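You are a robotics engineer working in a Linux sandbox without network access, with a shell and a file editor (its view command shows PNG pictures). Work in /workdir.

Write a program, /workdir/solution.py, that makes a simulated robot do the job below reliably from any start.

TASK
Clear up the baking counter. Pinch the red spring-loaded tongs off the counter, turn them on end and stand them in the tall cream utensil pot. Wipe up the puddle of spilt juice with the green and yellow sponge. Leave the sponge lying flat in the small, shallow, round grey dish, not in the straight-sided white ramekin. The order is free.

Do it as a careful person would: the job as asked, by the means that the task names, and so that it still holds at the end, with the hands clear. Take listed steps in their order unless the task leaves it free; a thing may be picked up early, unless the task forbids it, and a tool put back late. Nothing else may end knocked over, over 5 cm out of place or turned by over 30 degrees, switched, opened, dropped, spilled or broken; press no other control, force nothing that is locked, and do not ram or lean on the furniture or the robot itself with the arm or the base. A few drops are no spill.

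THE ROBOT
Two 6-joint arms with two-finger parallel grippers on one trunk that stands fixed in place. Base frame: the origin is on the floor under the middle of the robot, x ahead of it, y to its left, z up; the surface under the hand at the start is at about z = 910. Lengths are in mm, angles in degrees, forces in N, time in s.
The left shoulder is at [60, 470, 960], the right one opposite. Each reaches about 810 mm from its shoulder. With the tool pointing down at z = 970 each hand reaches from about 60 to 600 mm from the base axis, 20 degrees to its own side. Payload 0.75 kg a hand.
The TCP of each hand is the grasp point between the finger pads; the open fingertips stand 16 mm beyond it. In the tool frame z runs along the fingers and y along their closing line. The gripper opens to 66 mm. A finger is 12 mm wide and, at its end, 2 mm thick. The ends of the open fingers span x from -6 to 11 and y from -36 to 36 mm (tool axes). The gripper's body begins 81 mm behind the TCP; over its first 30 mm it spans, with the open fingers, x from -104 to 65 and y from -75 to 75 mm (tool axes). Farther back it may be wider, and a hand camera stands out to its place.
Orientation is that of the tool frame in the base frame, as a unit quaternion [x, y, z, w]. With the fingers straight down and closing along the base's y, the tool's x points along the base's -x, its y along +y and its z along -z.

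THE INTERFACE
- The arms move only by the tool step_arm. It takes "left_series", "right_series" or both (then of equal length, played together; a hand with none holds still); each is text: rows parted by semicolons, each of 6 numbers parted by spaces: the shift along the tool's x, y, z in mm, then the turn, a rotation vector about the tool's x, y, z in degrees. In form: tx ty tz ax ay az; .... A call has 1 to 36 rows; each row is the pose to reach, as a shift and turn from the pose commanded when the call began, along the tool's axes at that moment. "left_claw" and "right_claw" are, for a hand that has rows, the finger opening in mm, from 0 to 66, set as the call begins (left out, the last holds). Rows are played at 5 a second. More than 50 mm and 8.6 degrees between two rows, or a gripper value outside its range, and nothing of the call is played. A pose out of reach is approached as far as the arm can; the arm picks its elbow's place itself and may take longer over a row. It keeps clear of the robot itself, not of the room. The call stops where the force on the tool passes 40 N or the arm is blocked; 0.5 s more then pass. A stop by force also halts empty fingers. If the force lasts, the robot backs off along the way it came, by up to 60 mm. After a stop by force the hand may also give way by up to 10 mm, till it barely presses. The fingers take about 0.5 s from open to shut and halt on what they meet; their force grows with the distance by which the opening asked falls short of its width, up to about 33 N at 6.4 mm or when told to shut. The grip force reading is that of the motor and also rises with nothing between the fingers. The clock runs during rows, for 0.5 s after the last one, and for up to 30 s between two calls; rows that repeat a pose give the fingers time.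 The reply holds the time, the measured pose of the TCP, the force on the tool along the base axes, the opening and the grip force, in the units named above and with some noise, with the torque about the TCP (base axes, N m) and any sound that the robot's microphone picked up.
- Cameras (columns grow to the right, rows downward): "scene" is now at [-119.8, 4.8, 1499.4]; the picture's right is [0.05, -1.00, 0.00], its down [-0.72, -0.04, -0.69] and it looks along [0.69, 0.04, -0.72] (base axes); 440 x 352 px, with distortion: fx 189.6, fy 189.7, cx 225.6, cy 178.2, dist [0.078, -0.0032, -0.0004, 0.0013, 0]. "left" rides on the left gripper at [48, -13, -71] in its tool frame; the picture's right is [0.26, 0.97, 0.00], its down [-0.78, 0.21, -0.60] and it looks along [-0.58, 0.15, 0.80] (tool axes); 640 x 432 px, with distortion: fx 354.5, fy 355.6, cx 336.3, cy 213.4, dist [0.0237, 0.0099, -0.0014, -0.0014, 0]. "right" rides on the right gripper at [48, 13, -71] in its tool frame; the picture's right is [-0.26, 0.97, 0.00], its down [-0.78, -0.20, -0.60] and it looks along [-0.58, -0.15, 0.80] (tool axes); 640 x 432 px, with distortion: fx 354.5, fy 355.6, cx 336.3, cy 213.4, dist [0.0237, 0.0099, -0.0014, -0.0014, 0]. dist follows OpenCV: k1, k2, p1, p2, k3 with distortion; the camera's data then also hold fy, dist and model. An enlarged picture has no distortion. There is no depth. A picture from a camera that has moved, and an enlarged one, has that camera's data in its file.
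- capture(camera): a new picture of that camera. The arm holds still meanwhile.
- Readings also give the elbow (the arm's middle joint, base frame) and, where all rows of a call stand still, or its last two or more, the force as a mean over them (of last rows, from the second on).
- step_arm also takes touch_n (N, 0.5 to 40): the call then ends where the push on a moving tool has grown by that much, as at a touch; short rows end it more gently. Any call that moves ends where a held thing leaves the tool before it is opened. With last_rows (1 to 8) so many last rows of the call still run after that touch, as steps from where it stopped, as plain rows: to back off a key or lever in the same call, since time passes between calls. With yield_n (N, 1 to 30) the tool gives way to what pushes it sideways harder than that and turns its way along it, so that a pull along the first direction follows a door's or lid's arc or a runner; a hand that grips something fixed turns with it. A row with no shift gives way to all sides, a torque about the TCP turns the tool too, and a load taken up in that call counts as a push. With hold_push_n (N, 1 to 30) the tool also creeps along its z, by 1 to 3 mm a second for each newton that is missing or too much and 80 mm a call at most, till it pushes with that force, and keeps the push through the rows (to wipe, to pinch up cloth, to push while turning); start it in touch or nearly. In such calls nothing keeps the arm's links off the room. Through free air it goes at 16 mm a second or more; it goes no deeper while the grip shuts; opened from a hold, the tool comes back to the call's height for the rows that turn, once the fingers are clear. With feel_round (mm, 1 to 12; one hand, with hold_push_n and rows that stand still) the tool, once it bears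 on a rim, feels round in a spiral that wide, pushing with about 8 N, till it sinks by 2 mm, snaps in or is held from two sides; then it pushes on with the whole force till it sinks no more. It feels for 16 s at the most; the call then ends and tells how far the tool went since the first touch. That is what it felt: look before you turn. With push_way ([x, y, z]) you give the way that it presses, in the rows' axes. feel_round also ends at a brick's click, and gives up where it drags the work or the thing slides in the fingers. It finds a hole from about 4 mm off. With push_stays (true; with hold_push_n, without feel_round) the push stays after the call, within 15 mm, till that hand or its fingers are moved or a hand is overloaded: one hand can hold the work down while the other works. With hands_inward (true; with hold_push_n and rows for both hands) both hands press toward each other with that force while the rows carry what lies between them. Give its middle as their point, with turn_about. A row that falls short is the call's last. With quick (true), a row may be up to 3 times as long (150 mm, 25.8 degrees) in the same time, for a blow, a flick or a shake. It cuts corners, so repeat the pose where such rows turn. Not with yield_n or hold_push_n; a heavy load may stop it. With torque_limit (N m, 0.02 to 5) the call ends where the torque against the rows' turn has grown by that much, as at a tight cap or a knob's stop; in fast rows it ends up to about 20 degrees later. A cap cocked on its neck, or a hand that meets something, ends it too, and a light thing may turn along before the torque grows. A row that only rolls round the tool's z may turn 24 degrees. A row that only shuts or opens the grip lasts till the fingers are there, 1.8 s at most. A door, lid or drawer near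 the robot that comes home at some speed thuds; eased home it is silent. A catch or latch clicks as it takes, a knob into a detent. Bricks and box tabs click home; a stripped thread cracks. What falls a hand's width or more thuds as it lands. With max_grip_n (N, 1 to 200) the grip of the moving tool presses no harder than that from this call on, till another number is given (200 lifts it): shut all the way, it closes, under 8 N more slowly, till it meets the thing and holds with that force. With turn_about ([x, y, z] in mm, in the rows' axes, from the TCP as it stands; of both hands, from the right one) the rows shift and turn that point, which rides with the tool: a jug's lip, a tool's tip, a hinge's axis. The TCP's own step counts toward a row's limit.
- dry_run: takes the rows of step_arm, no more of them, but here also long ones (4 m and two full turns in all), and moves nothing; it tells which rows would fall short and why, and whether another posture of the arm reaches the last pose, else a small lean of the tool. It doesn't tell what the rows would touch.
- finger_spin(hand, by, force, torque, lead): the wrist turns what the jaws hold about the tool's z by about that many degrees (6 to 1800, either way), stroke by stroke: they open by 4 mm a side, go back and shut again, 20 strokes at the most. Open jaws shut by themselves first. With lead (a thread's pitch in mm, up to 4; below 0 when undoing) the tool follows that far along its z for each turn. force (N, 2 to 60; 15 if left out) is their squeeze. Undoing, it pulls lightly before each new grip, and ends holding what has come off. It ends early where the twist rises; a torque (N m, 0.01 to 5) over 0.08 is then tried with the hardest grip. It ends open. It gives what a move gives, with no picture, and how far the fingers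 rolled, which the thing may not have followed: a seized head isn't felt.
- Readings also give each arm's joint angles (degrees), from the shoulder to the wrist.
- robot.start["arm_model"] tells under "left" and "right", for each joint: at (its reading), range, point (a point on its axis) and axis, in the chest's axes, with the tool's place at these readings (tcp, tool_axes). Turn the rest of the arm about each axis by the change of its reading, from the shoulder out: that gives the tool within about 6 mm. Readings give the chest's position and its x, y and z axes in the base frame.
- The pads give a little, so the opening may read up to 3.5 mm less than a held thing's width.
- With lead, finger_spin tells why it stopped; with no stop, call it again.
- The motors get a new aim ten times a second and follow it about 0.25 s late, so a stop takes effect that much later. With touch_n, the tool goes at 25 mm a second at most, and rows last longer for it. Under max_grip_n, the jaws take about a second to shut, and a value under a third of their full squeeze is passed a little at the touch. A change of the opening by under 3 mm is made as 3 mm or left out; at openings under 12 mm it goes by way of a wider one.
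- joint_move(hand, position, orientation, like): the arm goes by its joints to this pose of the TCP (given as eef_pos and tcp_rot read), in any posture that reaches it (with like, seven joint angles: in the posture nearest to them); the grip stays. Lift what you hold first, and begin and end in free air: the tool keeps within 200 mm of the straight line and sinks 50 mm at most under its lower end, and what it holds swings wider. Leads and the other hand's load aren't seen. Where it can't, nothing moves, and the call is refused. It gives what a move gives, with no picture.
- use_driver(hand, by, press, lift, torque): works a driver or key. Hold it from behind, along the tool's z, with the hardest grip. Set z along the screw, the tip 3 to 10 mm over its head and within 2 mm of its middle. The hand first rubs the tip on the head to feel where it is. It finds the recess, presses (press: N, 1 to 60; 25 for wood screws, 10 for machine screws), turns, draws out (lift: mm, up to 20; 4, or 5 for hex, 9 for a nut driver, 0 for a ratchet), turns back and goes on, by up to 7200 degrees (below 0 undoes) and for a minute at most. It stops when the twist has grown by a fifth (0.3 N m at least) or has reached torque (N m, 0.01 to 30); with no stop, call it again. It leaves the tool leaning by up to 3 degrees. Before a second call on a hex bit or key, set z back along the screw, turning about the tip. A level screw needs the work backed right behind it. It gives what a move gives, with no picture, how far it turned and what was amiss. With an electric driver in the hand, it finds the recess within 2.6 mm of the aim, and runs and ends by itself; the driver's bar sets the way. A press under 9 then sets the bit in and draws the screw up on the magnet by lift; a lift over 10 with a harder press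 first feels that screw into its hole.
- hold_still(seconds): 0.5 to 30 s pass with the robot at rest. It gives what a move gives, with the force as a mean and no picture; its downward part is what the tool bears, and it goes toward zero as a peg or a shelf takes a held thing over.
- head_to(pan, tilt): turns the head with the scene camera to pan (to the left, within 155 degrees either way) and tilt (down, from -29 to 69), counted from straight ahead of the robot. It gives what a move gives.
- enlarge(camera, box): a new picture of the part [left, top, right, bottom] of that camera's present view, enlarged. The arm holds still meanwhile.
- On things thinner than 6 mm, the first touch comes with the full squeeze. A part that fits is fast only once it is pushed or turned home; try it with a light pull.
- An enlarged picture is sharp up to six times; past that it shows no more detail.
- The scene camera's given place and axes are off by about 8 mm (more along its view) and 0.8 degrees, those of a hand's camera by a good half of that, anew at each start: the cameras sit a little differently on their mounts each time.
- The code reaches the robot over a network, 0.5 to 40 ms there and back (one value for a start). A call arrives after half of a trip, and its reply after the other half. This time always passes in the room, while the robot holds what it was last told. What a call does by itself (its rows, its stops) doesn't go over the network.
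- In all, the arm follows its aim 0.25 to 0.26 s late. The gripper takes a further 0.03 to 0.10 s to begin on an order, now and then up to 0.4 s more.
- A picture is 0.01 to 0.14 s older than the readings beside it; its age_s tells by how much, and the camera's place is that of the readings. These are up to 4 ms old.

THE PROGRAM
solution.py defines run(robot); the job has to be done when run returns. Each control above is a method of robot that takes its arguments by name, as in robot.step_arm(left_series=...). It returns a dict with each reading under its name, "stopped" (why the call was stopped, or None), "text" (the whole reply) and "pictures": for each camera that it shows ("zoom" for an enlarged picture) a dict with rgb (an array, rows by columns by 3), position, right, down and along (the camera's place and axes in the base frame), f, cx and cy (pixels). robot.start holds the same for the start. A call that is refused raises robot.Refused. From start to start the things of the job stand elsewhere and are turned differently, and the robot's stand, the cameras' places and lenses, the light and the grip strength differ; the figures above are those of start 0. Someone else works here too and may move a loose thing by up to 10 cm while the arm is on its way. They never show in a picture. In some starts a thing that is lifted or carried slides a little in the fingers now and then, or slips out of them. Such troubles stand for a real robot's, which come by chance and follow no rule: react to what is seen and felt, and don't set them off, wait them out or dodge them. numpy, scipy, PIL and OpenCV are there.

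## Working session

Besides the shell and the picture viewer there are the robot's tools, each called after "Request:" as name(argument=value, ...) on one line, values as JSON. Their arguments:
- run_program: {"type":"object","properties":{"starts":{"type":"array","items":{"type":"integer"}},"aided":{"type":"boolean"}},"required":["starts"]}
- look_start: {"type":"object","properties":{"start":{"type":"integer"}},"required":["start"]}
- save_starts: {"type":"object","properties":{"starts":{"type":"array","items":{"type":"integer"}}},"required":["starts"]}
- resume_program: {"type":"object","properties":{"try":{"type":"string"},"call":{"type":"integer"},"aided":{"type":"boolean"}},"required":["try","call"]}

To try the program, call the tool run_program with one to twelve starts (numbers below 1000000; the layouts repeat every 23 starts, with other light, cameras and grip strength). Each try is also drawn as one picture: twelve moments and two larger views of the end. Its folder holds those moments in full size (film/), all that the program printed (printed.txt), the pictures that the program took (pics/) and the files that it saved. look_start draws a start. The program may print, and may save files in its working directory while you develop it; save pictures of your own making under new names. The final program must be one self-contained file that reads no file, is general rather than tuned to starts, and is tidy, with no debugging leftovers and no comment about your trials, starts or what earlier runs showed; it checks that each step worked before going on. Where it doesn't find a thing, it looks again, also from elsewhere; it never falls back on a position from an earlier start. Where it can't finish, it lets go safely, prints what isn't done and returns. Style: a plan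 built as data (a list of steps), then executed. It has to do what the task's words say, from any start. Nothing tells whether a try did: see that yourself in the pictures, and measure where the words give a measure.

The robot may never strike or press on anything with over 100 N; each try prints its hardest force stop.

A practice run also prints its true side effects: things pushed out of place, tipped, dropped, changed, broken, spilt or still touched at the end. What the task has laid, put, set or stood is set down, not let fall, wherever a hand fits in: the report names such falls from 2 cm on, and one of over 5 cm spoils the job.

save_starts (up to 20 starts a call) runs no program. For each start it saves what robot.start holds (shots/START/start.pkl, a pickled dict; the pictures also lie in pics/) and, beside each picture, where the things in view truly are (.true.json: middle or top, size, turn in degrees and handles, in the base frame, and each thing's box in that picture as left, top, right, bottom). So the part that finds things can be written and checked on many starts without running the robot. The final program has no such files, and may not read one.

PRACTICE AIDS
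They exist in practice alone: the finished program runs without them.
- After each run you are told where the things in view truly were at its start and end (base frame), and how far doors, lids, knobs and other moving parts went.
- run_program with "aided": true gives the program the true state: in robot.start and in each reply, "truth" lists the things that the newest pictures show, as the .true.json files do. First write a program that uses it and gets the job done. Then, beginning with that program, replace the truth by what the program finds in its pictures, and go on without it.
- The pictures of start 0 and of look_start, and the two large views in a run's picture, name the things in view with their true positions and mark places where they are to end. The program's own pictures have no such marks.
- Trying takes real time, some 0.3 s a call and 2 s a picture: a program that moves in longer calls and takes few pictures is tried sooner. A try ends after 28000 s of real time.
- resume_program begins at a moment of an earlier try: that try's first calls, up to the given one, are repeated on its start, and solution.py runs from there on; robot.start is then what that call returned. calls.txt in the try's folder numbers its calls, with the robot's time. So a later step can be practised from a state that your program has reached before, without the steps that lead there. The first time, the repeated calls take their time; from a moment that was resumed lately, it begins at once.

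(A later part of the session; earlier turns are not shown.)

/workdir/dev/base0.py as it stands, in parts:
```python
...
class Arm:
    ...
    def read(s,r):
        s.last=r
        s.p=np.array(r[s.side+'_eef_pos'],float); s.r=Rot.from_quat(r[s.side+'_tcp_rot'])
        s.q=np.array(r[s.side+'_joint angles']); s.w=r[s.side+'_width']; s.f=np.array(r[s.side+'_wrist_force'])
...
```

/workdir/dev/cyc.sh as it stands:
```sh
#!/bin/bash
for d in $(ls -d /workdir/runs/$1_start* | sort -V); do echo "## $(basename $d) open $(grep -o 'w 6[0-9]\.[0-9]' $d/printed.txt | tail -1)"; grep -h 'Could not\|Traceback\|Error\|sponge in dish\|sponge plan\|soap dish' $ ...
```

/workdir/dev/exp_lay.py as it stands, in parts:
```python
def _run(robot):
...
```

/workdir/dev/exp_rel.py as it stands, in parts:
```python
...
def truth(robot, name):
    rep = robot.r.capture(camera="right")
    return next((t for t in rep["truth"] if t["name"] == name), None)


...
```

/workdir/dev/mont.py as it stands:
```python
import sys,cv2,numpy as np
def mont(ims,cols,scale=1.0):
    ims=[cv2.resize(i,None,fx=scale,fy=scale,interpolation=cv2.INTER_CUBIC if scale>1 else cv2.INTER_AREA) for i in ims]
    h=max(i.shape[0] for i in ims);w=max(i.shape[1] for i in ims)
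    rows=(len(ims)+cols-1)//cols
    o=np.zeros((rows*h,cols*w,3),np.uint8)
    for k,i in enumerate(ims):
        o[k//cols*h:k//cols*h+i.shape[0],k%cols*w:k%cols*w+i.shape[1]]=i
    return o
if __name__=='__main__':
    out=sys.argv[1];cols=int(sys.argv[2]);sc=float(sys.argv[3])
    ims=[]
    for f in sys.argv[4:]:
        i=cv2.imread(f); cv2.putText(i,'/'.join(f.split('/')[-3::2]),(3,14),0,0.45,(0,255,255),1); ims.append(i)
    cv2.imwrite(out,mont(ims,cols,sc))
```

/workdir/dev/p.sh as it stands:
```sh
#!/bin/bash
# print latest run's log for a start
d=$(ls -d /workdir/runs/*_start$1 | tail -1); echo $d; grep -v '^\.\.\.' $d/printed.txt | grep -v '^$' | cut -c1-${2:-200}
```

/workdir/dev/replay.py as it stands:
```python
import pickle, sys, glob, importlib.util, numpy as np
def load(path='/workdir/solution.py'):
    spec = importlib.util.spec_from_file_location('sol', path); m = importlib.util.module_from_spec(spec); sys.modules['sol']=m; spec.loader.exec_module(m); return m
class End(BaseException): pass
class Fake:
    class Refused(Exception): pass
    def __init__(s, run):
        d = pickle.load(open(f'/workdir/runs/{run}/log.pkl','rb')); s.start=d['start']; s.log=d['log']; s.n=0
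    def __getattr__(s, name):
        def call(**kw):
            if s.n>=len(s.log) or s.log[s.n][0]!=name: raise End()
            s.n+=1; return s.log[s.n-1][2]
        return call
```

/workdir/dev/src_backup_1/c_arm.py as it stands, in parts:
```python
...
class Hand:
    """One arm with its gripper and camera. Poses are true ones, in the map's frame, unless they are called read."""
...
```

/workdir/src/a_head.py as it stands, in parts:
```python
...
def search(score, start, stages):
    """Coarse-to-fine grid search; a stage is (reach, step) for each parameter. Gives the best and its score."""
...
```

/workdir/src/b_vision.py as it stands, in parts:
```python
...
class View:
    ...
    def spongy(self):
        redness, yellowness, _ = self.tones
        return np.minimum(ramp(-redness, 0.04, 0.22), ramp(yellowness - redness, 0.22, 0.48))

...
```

Request:
run_program(starts=[0,9,4,13], aided=true)

```text
start 0: the program ran to its end; ended at 157 s after 107 calls; force stops 0; side effects: cubby sponge was laid on the spill, not wiped over it; picture: runs/030_start0/film.png
truly, at the start (base frame, mm): tongs middle [341.0, 340.0, 925.0], turned 94.0 degrees; utensil pot middle [405.0, 77.0, 975.0], turned 98.0 degrees; sponge middle [500.0, -120.0, 926.0]; soap dish middle [331.0, -250.0, 926.0], turned -28.0 degrees; egg steamer lid middle [476.0, -630.0, 1024.0], turned to -0.0 degrees (shut 0.0, open 95.0); egg steamer switch middle [377.0, -618.0, 937.0], turned to 0.0 degrees (shut 0.0, open 16.0); egg steamer middle [481.0, -630.0, 949.0], turned -90.0 degrees; orange half middle [625.0, -425.0, 931.0], turned -90.0 degrees; stand mixer beater middle [710.0, 450.0, 1041.0], turned to 0.0 degrees (shut 0.0, open 180.0); mixer bowl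 middle [710.0, 432.0, 1026.0], turned -90.0 degrees; orange half middle [645.0, -345.0, 931.0], turned -90.0 degrees; flat plate middle [655.0, -390.0, 912.0], turned -90.0 degrees; juice glass middle [680.0, -560.0, 953.0], turned -90.0 degrees
truly, at the end (base frame, mm): tongs middle [341.0, 340.0, 925.0], turned 94.0 degrees; utensil pot middle [405.0, 77.0, 975.0], turned 98.0 degrees; sponge middle [370.0, -257.0, 943.0]; soap dish middle [310.0, -249.0, 926.0], turned -20.0 degrees; egg steamer switch middle [377.0, -618.0, 937.0], turned to 0.0 degrees (shut 0.0, open 16.0); egg steamer lid middle [476.0, -630.0, 1024.0], turned to -0.0 degrees (shut 0.0, open 95.0); egg steamer middle [481.0, -630.0, 949.0], turned -90.0 degrees; orange half middle [625.0, -425.0, 931.0], turned -90.0 degrees; orange half middle [645.0, -345.0, 931.0], turned -90.0 degrees; stand mixer beater middle [710.0, 450.0, 1041.0], turned to 0.0 degrees (shut 0.0, open 180.0); mixer bowl middle [710.0, 432.0, 1026.0], turned -90.0 degrees; egg middle [618.0, -212.0, 934.0], turned -176.0 degrees; flat plate middle [655.0, -390.0, 912.0], turned -90.0 degrees
truly, parts that move: egg steamer lid turns from 0 (shut) to 95 (open) degrees: -0 at the start, -0 to -0 on the way, -0 at the end; egg steamer switch turns from 0 (shut) to 16 (open) degrees: 0 at the start, 0 to 0 on the way, 0 at the end; stand mixer beater turns from 0 (shut) to 180 (open) degrees: 0 at the start, 0 to 0 on the way, 0 at the end; scone ring drawer slides from 0 (shut) to 359 (open) mm: 0 at the start, 0 to 0 on the way, 0 at the end

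start 9: the program ran to its end; ended at 101 s after 70 calls; force stops 0; side effects: cubby sponge was laid on the spill, not wiped over it; picture: runs/030_start9/film.png
truly, at the start (base frame, mm): tongs middle [312.0, 183.0, 925.0], turned -144.0 degrees; utensil pot middle [376.0, 14.0, 975.0], turned -89.0 degrees; sponge middle [439.0, -106.0, 926.0]; soap dish middle [384.0, -257.0, 926.0], turned -84.0 degrees; egg steamer lid middle [426.0, -630.0, 1024.0], turned to -0.0 degrees (shut 0.0, open 95.0); egg steamer switch middle [327.0, -618.0, 937.0], turned to 0.0 degrees (shut 0.0, open 16.0); egg steamer middle [431.0, -630.0, 949.0], turned -90.0 degrees; orange half middle [575.0, -425.0, 931.0], turned -90.0 degrees; stand mixer beater middle [660.0, 450.0, 1041.0], turned to 0.0 degrees (shut 0.0, open 180.0); mixer bowl middle [660.0, 432.0, 1026.0], turned -90.0 degrees; orange half middle [595.0, -345.0, 931.0], turned -90.0 degrees; flat plate middle [605.0, -390.0, 912.0], turned -90.0 degrees; juice glass middle [630.0, -560.0, 953.0], turned -90.0 degrees; orange half middle [650.0, -400.0, 931.0], turned -90.0 degrees; egg middle [568.0, -212.0, 934.0], turned -176.0 degrees; stand mixer head middle [741.0, 450.0, 1196.0], turned to -0.0 degrees (shut 0.0, open 50.0)
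truly, at the end (base frame, mm): tongs middle [312.0, 183.0, 925.0], turned -144.0 degrees; utensil pot middle [376.0, 14.0, 975.0], turned -89.0 degrees; sponge middle [459.0, -266.0, 942.0]; soap dish middle [394.0, -257.0, 926.0], turned -84.0 degrees; egg steamer switch middle [327.0, -618.0, 937.0], turned to 0.0 degrees (shut 0.0, open 16.0); egg steamer lid middle [426.0, -630.0, 1024.0], turned to -0.0 degrees (shut 0.0, open 95.0); egg steamer middle [431.0, -630.0, 949.0], turned -90.0 degrees; orange half middle [575.0, -425.0, 931.0], turned -90.0 degrees; orange half middle [595.0, -345.0, 931.0], turned -90.0 degrees; flat plate middle [605.0, -390.0, 912.0], turned -90.0 degrees; egg middle [568.0, -212.0, 934.0], turned -176.0 degrees; stand mixer beater middle [660.0, 450.0, 1041.0], turned to 0.0 degrees (shut 0.0, open 180.0); mixer bowl middle [660.0, 432.0, 1026.0], turned -90.0 degrees; scone ring drawer middle [457.0, -290.0, 755.0], slid to 0.0 (shut 0.0, open 359.0); egg middle [567.0, -155.0, 934.0], turned 147.0 degrees; orange half middle [650.0, -400.0, 931.0], turned -90.0 degrees
truly, parts that move: egg steamer lid turns from 0 (shut) to 95 (open) degrees: -0 at the start, -0 to -0 on the way, -0 at the end; egg steamer switch turns from 0 (shut) to 16 (open) degrees: 0 at the start, 0 to 0 on the way, 0 at the end; stand mixer beater turns from 0 (shut) to 180 (open) degrees: 0 at the start, 0 to 0 on the way, 0 at the end; stand mixer head turns from 0 (shut) to 50 (open) degrees: -0 at the start, -0 to -0 on the way, -0 at the end; kitchen scale tare button slides from 0 (shut) to 2 (open) mm: -0 at the start, -0 to -0 on the way, -0 at the end; scone ring drawer slides from 0 (shut) to 359 (open) mm: 0 at the start, 0 to 0 on the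 way, 0 at the end; utensil drawer slides from 0 (shut) to 359 (open) mm: 0 at the start, 0 to 0 on the way, 0 at the end

start 4: the program ran to its end; ended at 256 s after 190 calls; force stops 0; side effects: cubby sponge was laid on the spill, not wiped over it; picture: runs/030_start4/film.png
truly, at the start (base frame, mm): tongs middle [373.0, 159.0, 925.0], turned -160.0 degrees; utensil pot middle [361.0, -32.0, 975.0], turned -164.0 degrees; sponge middle [500.0, -170.0, 926.0]; soap dish middle [367.0, -333.0, 926.0], turned -122.0 degrees; stand mixer beater middle [710.0, 400.0, 1041.0], turned to 0.0 degrees (shut 0.0, open 180.0); egg middle [618.0, -262.0, 934.0], turned -176.0 degrees; mixer bowl middle [710.0, 382.0, 1026.0], turned -90.0 degrees; egg middle [617.0, -205.0, 934.0], turned 147.0 degrees
truly, at the end (base frame, mm): tongs middle [373.0, 159.0, 925.0], turned -160.0 degrees; utensil pot middle [361.0, -32.0, 975.0], turned -164.0 degrees; sponge middle [369.0, -334.0, 958.0]; soap dish middle [367.0, -333.0, 926.0], turned -122.0 degrees; egg steamer switch middle [377.0, -668.0, 937.0], turned to 0.0 degrees (shut 0.0, open 16.0); egg steamer lid middle [476.0, -680.0, 1024.0], turned to -0.0 degrees (shut 0.0, open 95.0); egg middle [618.0, -262.0, 934.0], turned -176.0 degrees; orange half middle [625.0, -475.0, 931.0], turned -90.0 degrees; orange half middle [645.0, -395.0, 931.0], turned -90.0 degrees; egg steamer middle [481.0, -680.0, 949.0], turned -90.0 degrees; scone ring drawer middle [507.0, -340.0, 755.0], slid to 0.0 (shut 0.0, open 359.0); egg middle [617.0, -205.0, 934.0], turned 147.0 degrees; flat plate middle [655.0, -440.0, 912.0], turned -90.0 degrees; egg dish middle [635.0, -231.0, 921.0], turned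 -90.0 degrees; egg middle [668.0, -265.0, 934.0], turned 158.0 degrees; orange half middle [700.0, -450.0, 931.0], turned -90.0 degrees
truly, parts that move: stand mixer beater turns from 0 (shut) to 180 (open) degrees: 0 at the start, 0 to 0 on the way, 0 at the end; kitchen scale tare button slides from 0 (shut) to 2 (open) mm: -0 at the start, -0 to -0 on the way, -0 at the end; scone ring drawer slides from 0 (shut) to 359 (open) mm: 0 at the start, 0 to 0 on the way, 0 at the end; egg steamer switch turns from 0 (shut) to 16 (open) degrees: 0 at the start, 0 to 0 on the way, 0 at the end; egg steamer lid turns from 0 (shut) to 95 (open) degrees: -0 at the start, -0 to -0 on the way, -0 at the end

start 13: the program ran to its end; ended at 78 s after 56 calls; force stops 0; side effects: cubby sponge was laid on the spill, not wiped over it; picture: runs/030_start13/film.png
truly, at the start (base frame, mm): tongs middle [465.0, 302.0, 925.0], turned 113.0 degrees; utensil pot middle [463.0, -14.0, 975.0], turned -82.0 degrees; sponge middle [550.0, -197.0, 926.0]; soap dish middle [410.0, -344.0, 926.0], turned 129.0 degrees
truly, at the end (base frame, mm): tongs middle [465.0, 302.0, 925.0], turned 113.0 degrees; utensil pot middle [463.0, -14.0, 975.0], turned -82.0 degrees; sponge middle [413.0, -351.0, 966.0]; soap dish middle [409.0, -344.0, 926.0], turned 129.0 degrees; egg steamer switch middle [427.0, -668.0, 937.0], turned to 0.0 degrees (shut 0.0, open 16.0); egg steamer lid middle [526.0, -680.0, 1024.0], turned to -0.0 degrees (shut 0.0, open 95.0); egg steamer middle [531.0, -680.0, 949.0], turned -90.0 degrees
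truly, parts that move: scone ring drawer slides from 0 (shut) to 359 (open) mm: 0 at the start, 0 to 0 on the way, 0 at the end; egg steamer switch turns from 0 (shut) to 16 (open) degrees: 0 at the start, 0 to 0 on the way, 0 at the end; egg steamer lid turns from 0 (shut) to 95 (open) degrees: -0 at the start, -0 to -0 on the way, -0 at the end
```

```bash
cd /workdir; bash dev/cyc.sh 030
```

```text
## 030_start0 open w 65.7
 #2 D [331.0, -250.0] -28.0| (180, 0, 1)| #30 D [331.0, -250.0] -27.0| [ 1. -1.8]| (0, 0, -1)| #44 D [331.0, -250.0] -27.0| #54 D [331.0, -250.0] -27.0| [ 7.5 -6.7]| (0, 0, -1)| #64 D [331.0, -250.0] -27.0| #73 D [342.0, -250.0] -20.0|Could not the fingers do not have the sponge| #79 D [341.0, -250.0] -20.0| (0, 0, 1)|Could not the fingers do not have the sponge| #95 D [310.0, -249.0] -20.0| (180, 0, -1)| (180, 0, -1)| (180, 0, -1)| (180, 0, -1)|Could not the sponge does not stay where it is seen|
## 030_start4 open w 65.7
 #2 D [367.0, -333.0] -122.0| (180, 0, 1)| [ 3.3 0.9]| (180, 0, 1)| [ 2.2 1.3]| (180, 0, 1)| [ 0.6 -0.3]| (180, 0, 1)| [ 1.9 0. ]| (180, 0, 1)| [ 3. -0.3]| (180, 0, 1)| [ 3.3 -0. ]| (180, 0, 1)| [ 3.6 0.2]| (180, 0, 1)| [ 3.5 -0.3]|
## 030_start9 open w 66.0
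 #2 D [384.0, -257.0] -84.0| (180, 10, 1)| [-0.8 0.8]| (180, 0, -1)|Could not the fingers do not have the sponge| #46 D [394.0, -257.0] -84.0| (180, 0, -1)|Could not the sponge stood on its side|Could not the sponge is nowhere to be seen|
## 030_start13 open w 65.5
 #2 D [410.0, -344.0] 129.0| (180, 15, 1)| #28 D [409.0, -344.0] 129.0| [-3.1 2. ]| (180, 0, 1)|Could not the fingers do not have the sponge| (180, 0, 1)| (180, 0, 1)| (180, 0, 1)| (180, 0, 1)|Could not the sponge does not stay where it is seen|
```

```bash
cd /workdir && for s in 9 13; do bash dev/p.sh $s 170 | grep -v 'cheapest\|sponge fit' | awk '/##### cycle/{c++} c==2' | grep -v '^travel' | sed 's/play //; s/ right//' | paste -sd'\n' | awk '/   left/{printf " %s\n",$0; next} /^[0-9]/{printf "%s",(NR>1?"":"") $0; next} {print "\n" $0}' | grep -v '^$' | tr -s ' ' | head -40; done
```

```text
##### cycle 1
find sponge [ 399.4 -252.7 941. ] 89.0 moved 1.6
sponge plan (180, 0, -1)
33 6 -> [ 408. -258.2 1050.1] lag [ 1.9 2.7 -3. ] f [-15.7, -11.1, -8.9] w 66.0 0.1 left [ 1.4 2.4 1.9 0.2 -0.4 0.1]
look error [16.2 2. 11.8 3.9 3.7 -0.6] at [ 409.9 -256.7 1052.5]
find sponge [ 399.4 -252.8 941. ] 89.7 moved 0.8
35 5 -> [ 409.6 -255.4 1009.2] lag [-0.4 0.6 -8.2] f [4.3, 2.1, 7.7] w 66.0 0.0 left [-0.2 -0.5 -0.3 -0.6 -0.1 0.1]
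look error [16.3 2.9 10.1 3.6 3.7 -1.3] at [ 409.7 -254.5 1007.5]
find sponge [ 399. -253.2 941. ] 89.9 moved 0.7
37 5 -> [ 409.1 -254.6 987.8] lag [-1. -0.8 -7.9] f [4.0, 2.1, 7.6] w 66.0 0.0 left [-0.2 -1.6 0.2 0. 0. -0. ]
38 3 -> [ 399.6 -255.3 986.5] lag [-2. -0.1 5.9] f [17.4, 10.8, 2.9] w 66.0 0.0 left [ 0.3 -0.9 1.5 0.2 -0.1 -0.3]
39 9 -> [ 392.2 -255.9 986.3] lag [-1.5 -1.3 2.2] f [15.1, 10.0, 4.6] w 66.0 0.1 left [-0.3 -0.3 -3.1 0. 0.3 0. ]
40 3 -> [ 388.2 -256.4 978.5] lag [-0.6 -0.9 2.1] f [12.7, 8.5, 3.9] w 66.0 0.0 left [ 0.8 0.2 -1. 0. 0.2 0.1]
41 3 -> [ 389.5 -255.5 967.7] lag [-1.4 -1.8 -8.6] f [3.0, 2.1, 6.7] w 66.0 0.1 left [-0.5 -0.7 -0.2 -0. -0. 0. ]
42 5 -> [ 388.6 -255.6 965.9] lag [-0.5 -1.7 -6.8] f [4.3, 4.1, 8.4] w 38.1 0.3 
Could not the fingers do not have the sponge
43 3 -> [ 389. -256. 965.6] lag [-0.9 -1.3 -6.5] f [3.4, 2.6, 6.0] w 66.0 0.0 44 8 -> [ 388.8 -256.6 1034.4] lag [1. 0.5 9.5] f [-0.9, -0.9, -9.8] w 66.0 0.1 left [ 0.1 0.9 1.2 0.2 -0.3 0.1]
45 18 -> [ 276.3 -400.8 1139.3] lag [-0.7 -0.5 0.7] f [10.3, 4.3, 9.0] w 66.0 0.1 left [ 3.7 1.3 0.7 -0.6 0.3 0.2]
##### cycle 1
find sponge [ 416.3 -345.3 941. ] 90.2 moved 1.1
sponge plan (180, 0, 1)
31 6 -> [ 408.8 -346.7 1053.3] lag [ 0. 1. -7.2] f [1.0, -1.7, 6.1] w 65.8 0.1 left [-2.4 -1.7 -1.3 -0.2 0.6 0.3]
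look error [11.8 -4.5 5.3 -3.6 0.5 -1.1] at [ 410.3 -348.1 1056.7]
find sponge [ 416.1 -344.8 941. ] 90.7 moved 1.0
33 5 -> [ 406.4 -347.6 1010.7] lag [-0.4 1. -8.4] f [0.7, 0.6, 6.2] w 65.8 0.1 left [-0.2 -0.4 -1.7 -0.5 0.4 0.3]
look error [11.3 -4. 4.3 -3.6 0.5 -0.6] at [ 405.9 -347.1 1009.7]
find sponge [ 416. -345.2 941. ] 90.9 moved 0.6
35 5 -> [ 405.1 -347.1 989.5] lag [-0.1 0.6 -9.5] f [1.3, -1.0, 6.3] w 65.8 0.1 left [ 0.9 -1.2 -1.5 0. 0.1 -0.4]
36 3 -> [ 412. -345.5 985.1] lag [ 3.7 -0.4 -4.7] f [-11.9, -4.3, -2.5] w 65.8 0.0 left [ 3. -2.7 2.9 0.2 -0.4 -0.3]
37 9 -> [ 423.1 -347.5 982.4] lag [ 1.2 -0.9 -5.5] f [-12.5, -3.2, -2.8] w 66.0 0.6 left [ 0. -0.5 0.8 0.3 0.2 -0.1]
38 3 -> [ 424.6 -348.3 976.4] lag [ 2.5 -0.5 -4.7] f [-12.5, -2.2, -4.2] w 65.8 0.1 left [ 1.4 0.3 1.1 0.1 -0.2 0.1]
39 3 -> [ 426.3 -348.1 967.2] lag [-0.4 -1.3 -8.8] f [1.1, 0.1, 6.7] w 65.8 0.1 left [-0.3 0.1 0.3 0.1 -0. 0.1]
40 5 -> [ 426. -348.4 965.1] lag [-0.1 -1. -6.7] f [0.0, 0.6, 3.4] w 37.4 0.0 
Could not the fingers do not have the sponge
41 3 -> [ 426.2 -348.2 964.8] lag [-0.3 -1.2 -6.4] f [2.9, 2.3, 4.9] w 65.5 0.0 42 8 -> [ 426.4 -348.4 1035.6] lag [ 0.1 -0.4 7.2] f [0.4, 0.6, -8.3] w 65.5 0.0 left [-0.1 0.3 -0.8 -0. -0.2 -0.2]
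43 17 -> [ 276.8 -400.9 1144. ] lag [ 0.1 -0.3 -2.4] f [8.6, 1.3, 5.9] w 65.5 0.0 left [ 3.2 1.5 -4. -0.2 1. 0.2]
```

```bash
cd /workdir && cat > dev/c.sh <<'EOF'
#!/bin/bash
# compact log: dev/c.sh RUNDIR from to
grep -v '^\.\.\.\|cheapest\|sponge fit\|^travel\|^ *$' /workdir/runs/$1/printed.txt | sed 's/^play //; s/ right / /; s/ left \([0-9]\)/ L \1/' | tr -s ' ' | awk -v a=$2 -v b=$3 '/^[0-9]+ /{n=$1} /^ #[0-9]+/{n=substr($1,2)+0} n>=a && n<=b { if ($1=="left") {sub(/ *left/,""); split($0,q," "); printf " left %s %s %s", q[1],q[2],q[3]} else printf "\n%s",$0 }' | cut -c1-170; echo
EOF
bash dev/c.sh 030_start0 44 80
```

```text
 #44 truth sponge [316.0, -251.0, 971.0] None None 1002.0 None
 #44 truth soap dish [331.0, -250.0, 926.0] -27.0 0 None [910.0, 942.0]
 dish shows [-1.3 -0.5] 0.42
find dish [ 328.7 -262.9 910. ] 0.0 moved 0.0
45 5 -> [ 322.2 -261. 1002. ] lag [ 6.4 0.8 -17.2] f [-4.9, -3.7, -4.4] w 38.0 3.5 stopped in row 1 (right hand): the held thing left the tool; the commanded pose is now 
46 5 -> [ 331.1 -260.6 991.1] lag [-0.9 -1.7 -6.3] f [-0.6, 0.3, 7.0] w 38.0 4.0  left [-2.4 0.7 -2.2
 #47 truth sponge [328.0, -252.0, 970.0] None None 1000.0 None
 held sponge [-6.9 1.7 -6.7] 0.82
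 dish shows [-0.7 -0.4] 0.67
48 2 -> [ 336.1 -260.8 987.5] lag [ 2.9 0.1 -3. ] f [-10.4, -7.1, -1.1] w 38.3 3.6  left [-0.4 -0.8 -1.9
49 5 -> [ 337.1 -262.7 974.4] lag [-1.6 -1.2 -8.1] f [1.0, 1.5, 9.3] w 38.3 3.5  left [-1.4 1.1 -1.8
50 3 -> [ 337.4 -263.2 974.6] lag [-1.9 -0.7 -8.3] f [1.6, 1.6, 0.9] w 66.0 0.0 
51 2 -> [ 333.8 -260. 972.5] lag [-1.7 -0.2 -6. ] f [0.7, -1.5, 6.6] w 66.0 0.0  left [ 1.9 -1.6
52 12 -> [ 335.3 -336. 974. ] lag [-1.2 -1.7 5.1] f [12.8, 7.4, 1.4] w 66.0 0.0  left [ 0.4 -0.6
53 9 -> [ 335. -334.9 1029.3] lag [-0.9 -0.4 8.8] f [2.3, -0.2, -8.6] w 66.0 0.1  left [ 0.7 -1.7
 #54 truth sponge [330.0, -255.0, 966.0] None None 1010.0 None
 #54 truth soap dish [331.0, -250.0, 926.0] -27.0 0 None [910.0, 941.0]
look error [ -0.7 -16.3 6.4 -0.2 -0.2 0.6] at [ 335.1 -338. 1032.2]
no sponge
find sponge [ 336.2 -269.6 941. ] 94.5 moved 14.3
sponge in dish [ 7.5 -6.7 31. ]
56 7 -> [ 273.3 -460.7 1093.3] lag [-2.8 -0.6 2.1] f [11.6, 1.6, 5.6] w 66.0 0.0  left [ 1.8 2.7
##### cycle 2
find sponge [ 336.2 -269.8 941. ] 94.6 moved 0.3
sponge plan (0, 0, -1)
58 10 -> [ 344.6 -265.6 1051.1] lag [ 0.3 2.9 -1.1] f [-11.5, -9.8, -6.1] w 66.0 0.1  left [ 1.3 -0.4
look error [ -0.4 -13.3 5.3 -0.3 -0. 0.3] at [ 344.9 -262.6 1050. ]
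no sponge
find sponge [ 336.4 -269.5 941. ] 93.9 moved 1.0
61 5 -> [ 346.3 -261.8 1010.1] lag [-1.6 -1.3 -5.9] f [0.4, 1.0, 6.6] w 66.0 0.1  left [-0.1 -4.1 -1.1
62 2 -> [ 346.2 -263.7 1006.5] lag [-2.3 -2.7 4.1] f [9.1, 6.8, 4.0] w 66.0 0.1  left [-0. -2.2 2.5
63 2 -> [ 344.7 -266.2 1006.5] lag [-2.8 -3.1 6.4] f [11.2, 9.1, 0.0] w 66.0 0.2  left [ 1.5 0.3
 #64 truth sponge [330.0, -257.0, 964.0] None None 1008.0 None
 #64 truth soap dish [331.0, -250.0, 926.0] -27.0 0 None [910.0, 942.0]
look error [ -0.9 -13.5 3.9 -0.1 -0.2 0.5] at [ 344.2 -266.4 1005.1]
no sponge
find sponge [ 338.5 -272.5 941. ] 91.7 moved 5.6
66 5 -> [ 346.7 -266.8 988.7] lag [-0.7 -2.7 -6.2] f [1.7, 1.6, 8.0] w 66.0 0.1  left [ 1.7 -2.4
67 2 -> [ 339.5 -268.7 987. ] lag [-2.9 -1.9 5.8] f [15.4, 8.2, 2.3] w 66.0 0.1  left [-0.1 -0.8 1.
68 10 -> [ 331.2 -270.1 982.4] lag [-2.6 -1.5 6. ] f [13.1, 8.9, 2.6] w 66.0 0.2  left [ 0.2 0.4
69 3 -> [ 328.3 -270.5 978.1] lag [-2.4 -0.9 5.1] f [13.0, 8.7, 1.9] w 66.0 0.2  left [ 0.2 0.7
70 3 -> [ 328.5 -269.3 969.2] lag [-2.4 -1.4 -7.7] f [0.6, -1.0, 8.6] w 66.0 0.0  left [-0. -0.5 -1.7
71 5 -> [ 328.7 -269.4 968.4] lag [-2.6 -1.3 -6.9] f [-1.2, -1.0, 6.1] w 38.6 4.9 
72 5 -> [ 328.9 -268.6 995.5] lag [ 0.5 0.6 10.2] f [2.0, 1.5, -8.5] w 38.3 4.0  left [-0.2 -0.8 -2.1
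 #73 truth sponge [336.0, -258.0, 972.0] None None 1007.0 None
 #73 truth soap dish [342.0, -250.0, 926.0] -20.0 0 None [910.0, 941.0]
find dish [ 340.4 -262.7 910. ] 0.0 moved 11.7
74 5 -> [ 332.2 -266. 1008.4] lag [ 6.5 5. -27.4] f [0.5, -0.8, 0.1] w 37.6 2.5 stopped in row 1 (right hand): the held thing left the tool; the commanded pose is now the
75 5 -> [ 339.1 -260.5 988.1] lag [ 0.3 -1.3 -7.1] f [1.2, 1.6, 8.7] w 37.6 2.1  left [ 1.3 0.8
Could not the fingers do not have the sponge
76 3 -> [ 339.3 -260.7 988.1] lag [ 0.1 -1.1 -7.1] f [1.8, 1.1, 1.3] w 65.7 0.0 
77 8 -> [ 340.1 -261.7 1059. ] lag [-1.4 -0.5 10.2] f [1.7, 1.6, -8.4] w 65.7 0.2  left [-1.1 0.9 -0.9
78 18 -> [ 278.3 -402.1 1140.5] lag [-3.6 -0.5 2.2] f [10.7, 4.9, 5.7] w 65.7 0.1  left [ 1.7 2.5
##### cycle 3
 #79 truth sponge [355.0, -250.0, 957.0] None None 973.0 None
 #79 truth soap dish [341.0, -250.0, 926.0] -20.0 0 None [910.0, 941.0]
find sponge [ 352.8 -262.8 941. ] 87.0 moved 21.8
sponge plan (0, 0, 1)
80 17 -> [ 342.5 -259.3 1051.2] lag [ 1.1 0.8 -5.6] f [0.1, 0.3, 7.9] w 65.7 0.1  left [0.5 0. 0.8
look error [ -2.7 -12.8 7.3 0. -0.3 0.8] at [ 340.7 -258.6 1054.6]
no sponge
find sponge [ 352.7 -263. 941. ] 86.5 moved 0.6
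```

```bash
cd /workdir && grep -A9 '#54 truth sponge' runs/030_start0/printed.txt | grep -v '^\.\.\.' | cut -c1-100 | head -14; echo; cat > /tmp/sh.py <<'EOF'
import sys,glob,os,re
# share of the accepted fit, by view kind, against truth top
import collections
for d in sorted(glob.glob('/workdir/runs/02[789]_*')+glob.glob('/workdir/runs/030_*')):
    L=open(d+'/printed.txt').read().split('\n'); fits=[]; kind='head'; truth=None; out=[]
    for l in L:
        if 'truth sponge' in l:
            m=re.search(r'\[(.*?)\] None None (\S+)',l); c=[float(x) for x in m.group(1).split(',')]; truth=(c[2],float(m.group(2)))
        if l.startswith('look '): kind='hand'; fits=[]
        elif 'sponge fit' in l:
            m=re.search(r'(\[.*\]|None) (\S+)$',l); fits.append(float(m.group(2)))
        elif l.startswith('find sponge') or l.startswith('no sponge'):
            flat=abs(truth[1]-truth[0]-15.5)<2
            sh=fits[-2] if len(fits)>=2 else 0
            if l.startswith('no'): sh=max(fits[0::2])
            out.append(f"{kind[:2]}{'' if flat else '!'}{'x' if l.startswith('no') else ''}{sh}"); fits=[]; kind='head'
        elif l.startswith('play') or l.startswith('====='): kind='head'; fits=[]
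    print(os.path.basename(d)[:3]+os.path.basename(d)[9:],' '.join(out[:26]))
EOF
python3 /tmp/sh.py
```

```text
   #54 truth sponge [330.0, -255.0, 966.0] None None 1010.0 None
   #54 truth soap dish [331.0, -250.0, 926.0] -27.0 0 None [910.0, 941.0]
look right error [ -0.7 -16.3   6.4  -0.2  -0.2   0.6] at [ 335.1 -338.  1032.2]
   sponge fit [ 344.2 -274.9   12. ] 0.3
   sponge fit [ 348.7 -291.1    8.9] 0.35
   sponge fit [ 320.3 -249.2  102.2] 0.31
   sponge fit [ 302.8 -254.2  104.7] 0.32
no sponge
   sponge fit [ 336.2 -269.6   94.5] 0.76
   sponge fit [ 322.4 -266.8   95.1] 0.61

02710 he0.99 ha1.0 ha1.0 he0.99 ha1.0 ha1.0 ha0.9 he0.97
02711 he1.0 ha1.0 ha1.0 ha1.0 he0.82
02712 he0.96 ha0.92 ha1.0 ha0.79 he0.92
02713 he0.99 ha1.0 ha1.0 ha0.96 he0.99
0274 he0.86 ha1.0 ha1.0 ha1.0 he0.85
0277 he0.99 ha1.0 ha1.0 ha0.99 he0.89
0278 he0.97 he1.0 he1.0 ha1.0 he0.94
0279 he0.89 ha1.0 ha1.0 ha!0.85 he!0.78 ha!0.93 ha!0.95 ha0.81 he0.94
02812 he0.96 ha1.0 he1.0 ha0.99 he0.96
02814 he0.92 ha1.0 ha0.98 ha0.97 he0.96
02815 he0.83 ha1.0 ha1.0 ha0.96 he0.97
02816 he0.99 ha1.0 ha1.0 ha0.97 he1.0
02817 he0.97 ha1.0 ha1.0 ha0.96 he0.94
02818 he1.0 ha1.0 ha1.0 ha1.0 he0.93
0290 he0.81 ha1.0 ha1.0 ha!0.5 he!x0.32 he!x0.32 ha!x0.0 ha!0.39 ha!0.72 he!x0.33 he!x0.31 ha!x0.0 ha!0.39 ha!0.72 he!x0.35 he!x0.33 ha!x0.0 ha!0.39 ha!0.71 he!x0.35 he!x0.32 ha!x0.0 ha!0.39 ha!0.73 he!x0.31 he!x0.32
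02919 he0.96 ha1.0 ha1.0 ha0.94 he0.96
02920 he0.99 ha1.0 ha1.0 ha0.94 he0.94
02921 he0.97 ha1.0 ha1.0 ha0.97 he0.96
02922 he0.88 ha1.0 ha1.0 ha0.96 he0.93
02924 he0.83 ha1.0 ha1.0 ha0.97 he0.89
02925 he0.99 ha0.78 ha1.0 ha0.93 he0.89
02926 he0.99 ha1.0 ha0.98 ha0.99 he0.93
0300 he0.83 ha1.0 ha1.0 ha0.97 he0.94 ha1.0 ha1.0 ha!x0.31 he!0.76 he!0.72 ha!x0.42 he!0.74 ha!x0.3 he!0.56 he1.0 hax0.0 he1.0 hax0.0 he0.91 he!0.38 ha!0.63 he!0.41 ha!0.71 he!0.42 ha!0.67 he!0.41
03013 he0.96 ha1.0 ha1.0 ha0.97 he1.0 ha1.0 ha1.0 he!0.62 ha!0.79 he!0.67 ha!0.79 he!0.65 ha!0.78 he!0.65 ha!0.79
0304 he0.85 ha0.98 ha1.0 ha0.92 he0.97 ha0.98 ha1.0 ha1.0 he0.97 ha1.0 ha0.98 ha0.96 he0.96 ha1.0 ha0.98 ha0.94 he0.93 ha1.0 ha1.0 ha0.97 he0.9 ha1.0 ha1.0 ha0.96 he0.93 ha0.98
0309 he0.9 ha1.0 ha1.0 ha0.96 he0.97 ha1.0 ha1.0 he!0.44 ha!0.54 ha!0.39 he!x0.39 he!x0.35 ha!x0.44 ha!x0.41 ha!x0.0 ha!x0.0
```

```bash
cd /workdir && grep -v '^\.\.\.' runs/030_start0/printed.txt | awk '/##### cycle 3/{c=1} c' | head -30 | cut -c1-120; ls runs/030_start0/pics/*right.png | tr '\n' ' '
```

```text
##### cycle 3
   #79 truth sponge [355.0, -250.0, 957.0] None None 973.0 None
   #79 truth soap dish [341.0, -250.0, 926.0] -20.0 0 None [910.0, 941.0]
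   sponge fit [ 352.8 -262.8   87. ] 1.0
   sponge fit [ 336.9 -260.3   87. ] 0.67
find sponge [ 352.8 -262.8  941. ] 87.0 moved 21.8
   cheapest reach the sponge 0.5
sponge plan (0, 0, 1)
   cheapest take the right hand there 0.0
travel (0, 0, (0, 0, 0))
play 80 right 17 -> [ 342.5 -259.3 1051.2] lag [ 1.1  0.8 -5.6] f [0.1, 0.3, 7.9] w 65.7 0.1 
   left [0.5 0.  0.8 0.  0.2 0.1]
look right error [ -2.7 -12.8   7.3   0.   -0.3   0.8] at [ 340.7 -258.6 1054.6]
   sponge fit None 0.0
   sponge fit None 0.0
   sponge fit None 0.0
   sponge fit None 0.0
no sponge
   sponge fit [ 352.7 -263.    86.5] 1.0
   sponge fit [ 336.7 -260.3   86.1] 0.69
find sponge [ 352.7 -263.   941. ] 86.5 moved 0.6
play 83 right 5 -> [ 341.9 -257.  1009. ] lag [ 0.4 -0.8 -5.8] f [0.1, 0.4, 6.7] w 65.7 0.1 
   left [ 1.  -2.4 -0.   0.2 -0.2  0.2]
look right error [ -3.5 -12.7   6.1   0.1  -0.4   0.9] at [ 341.1 -256.9 1007.8]
   sponge fit None 0.0
   sponge fit None 0.0
   sponge fit None 0.0
   sponge fit None 0.0
no sponge
   sponge fit [ 352.6 -263.4   86.8] 0.91
runs/030_start0/pics/000_right.png runs/030_start0/pics/010_right.png runs/030_start0/pics/012_right.png runs/030_start0/pics/036_right.png runs/030_start0/pics/041_right.png runs/030_start0/pics/043_right.png runs/030_start0/pics/065_right.png runs/030_start0/pics/071_right.png runs/030_start0/pics/077_right.png runs/030_start0/pics/098_right.png runs/030_start0/pics/102_right.png runs/030_start0/pics/118_right.png runs/030_start0/pics/121_right.png runs/030_start0/pics/124_right.png runs/030_start0/pics/128_right.png 
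```

```bash
cd /workdir && python3 dev/mont.py view/m1.png 3 0.66 runs/030_start0/pics/{041,043,065,098,102,118}_right.png
```

```text
(no output)
```

View /workdir/view/m1.png

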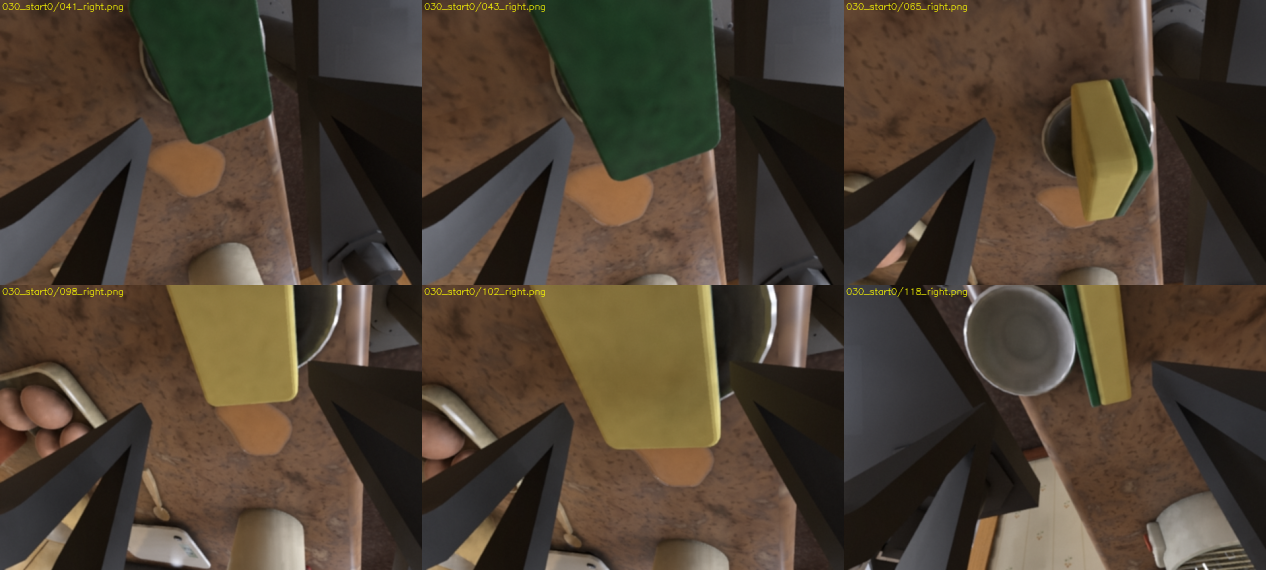

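```bash
cd /workdir && cat > /tmp/r3.py <<'EOF'
import sys; sys.path.insert(0,'/workdir/dev')
from replay import *
import cv2
S=load(); S.note=lambda *a:None
f=Fake('030_start0')
orig=S.Hand.look
ims=[]
def look(self,counter):
    v=orig(self,counter)
    if f.n in (34,81):
        r,y,b=v.tones
        print(f.n,v.white,[(round(float(r[p]),2),round(float(y[p]),2),round(float(b[p]),2),round(float(v.spongy[p]),2)) for p in ((100,380),(50,350),(150,400))], v.rgb[100,380])
    if f.n>=81: raise End()
    return v
S.Hand.look=look
try: S._run(f)
except End: pass
EOF
python3 /tmp/r3.py
```

```text
##### cycle 0
##### cycle 1
34 [96.4 73.  58.2] [(-0.79, 0.21, -0.55, 1.0), (-0.75, 0.2, -0.64, 1.0), (-0.79, 0.21, -0.52, 1.0)] [32.1 57.1 36.1]
##### cycle 2
Could not the fingers do not have the sponge
##### cycle 3
81 [106.9  81.3  63. ] [(-0.11, 0.35, 0.27, 0.39), (-0.11, 0.36, 0.24, 0.37), (-0.12, 0.36, 0.29, 0.44)] [148.1 126.6  68.1]
```

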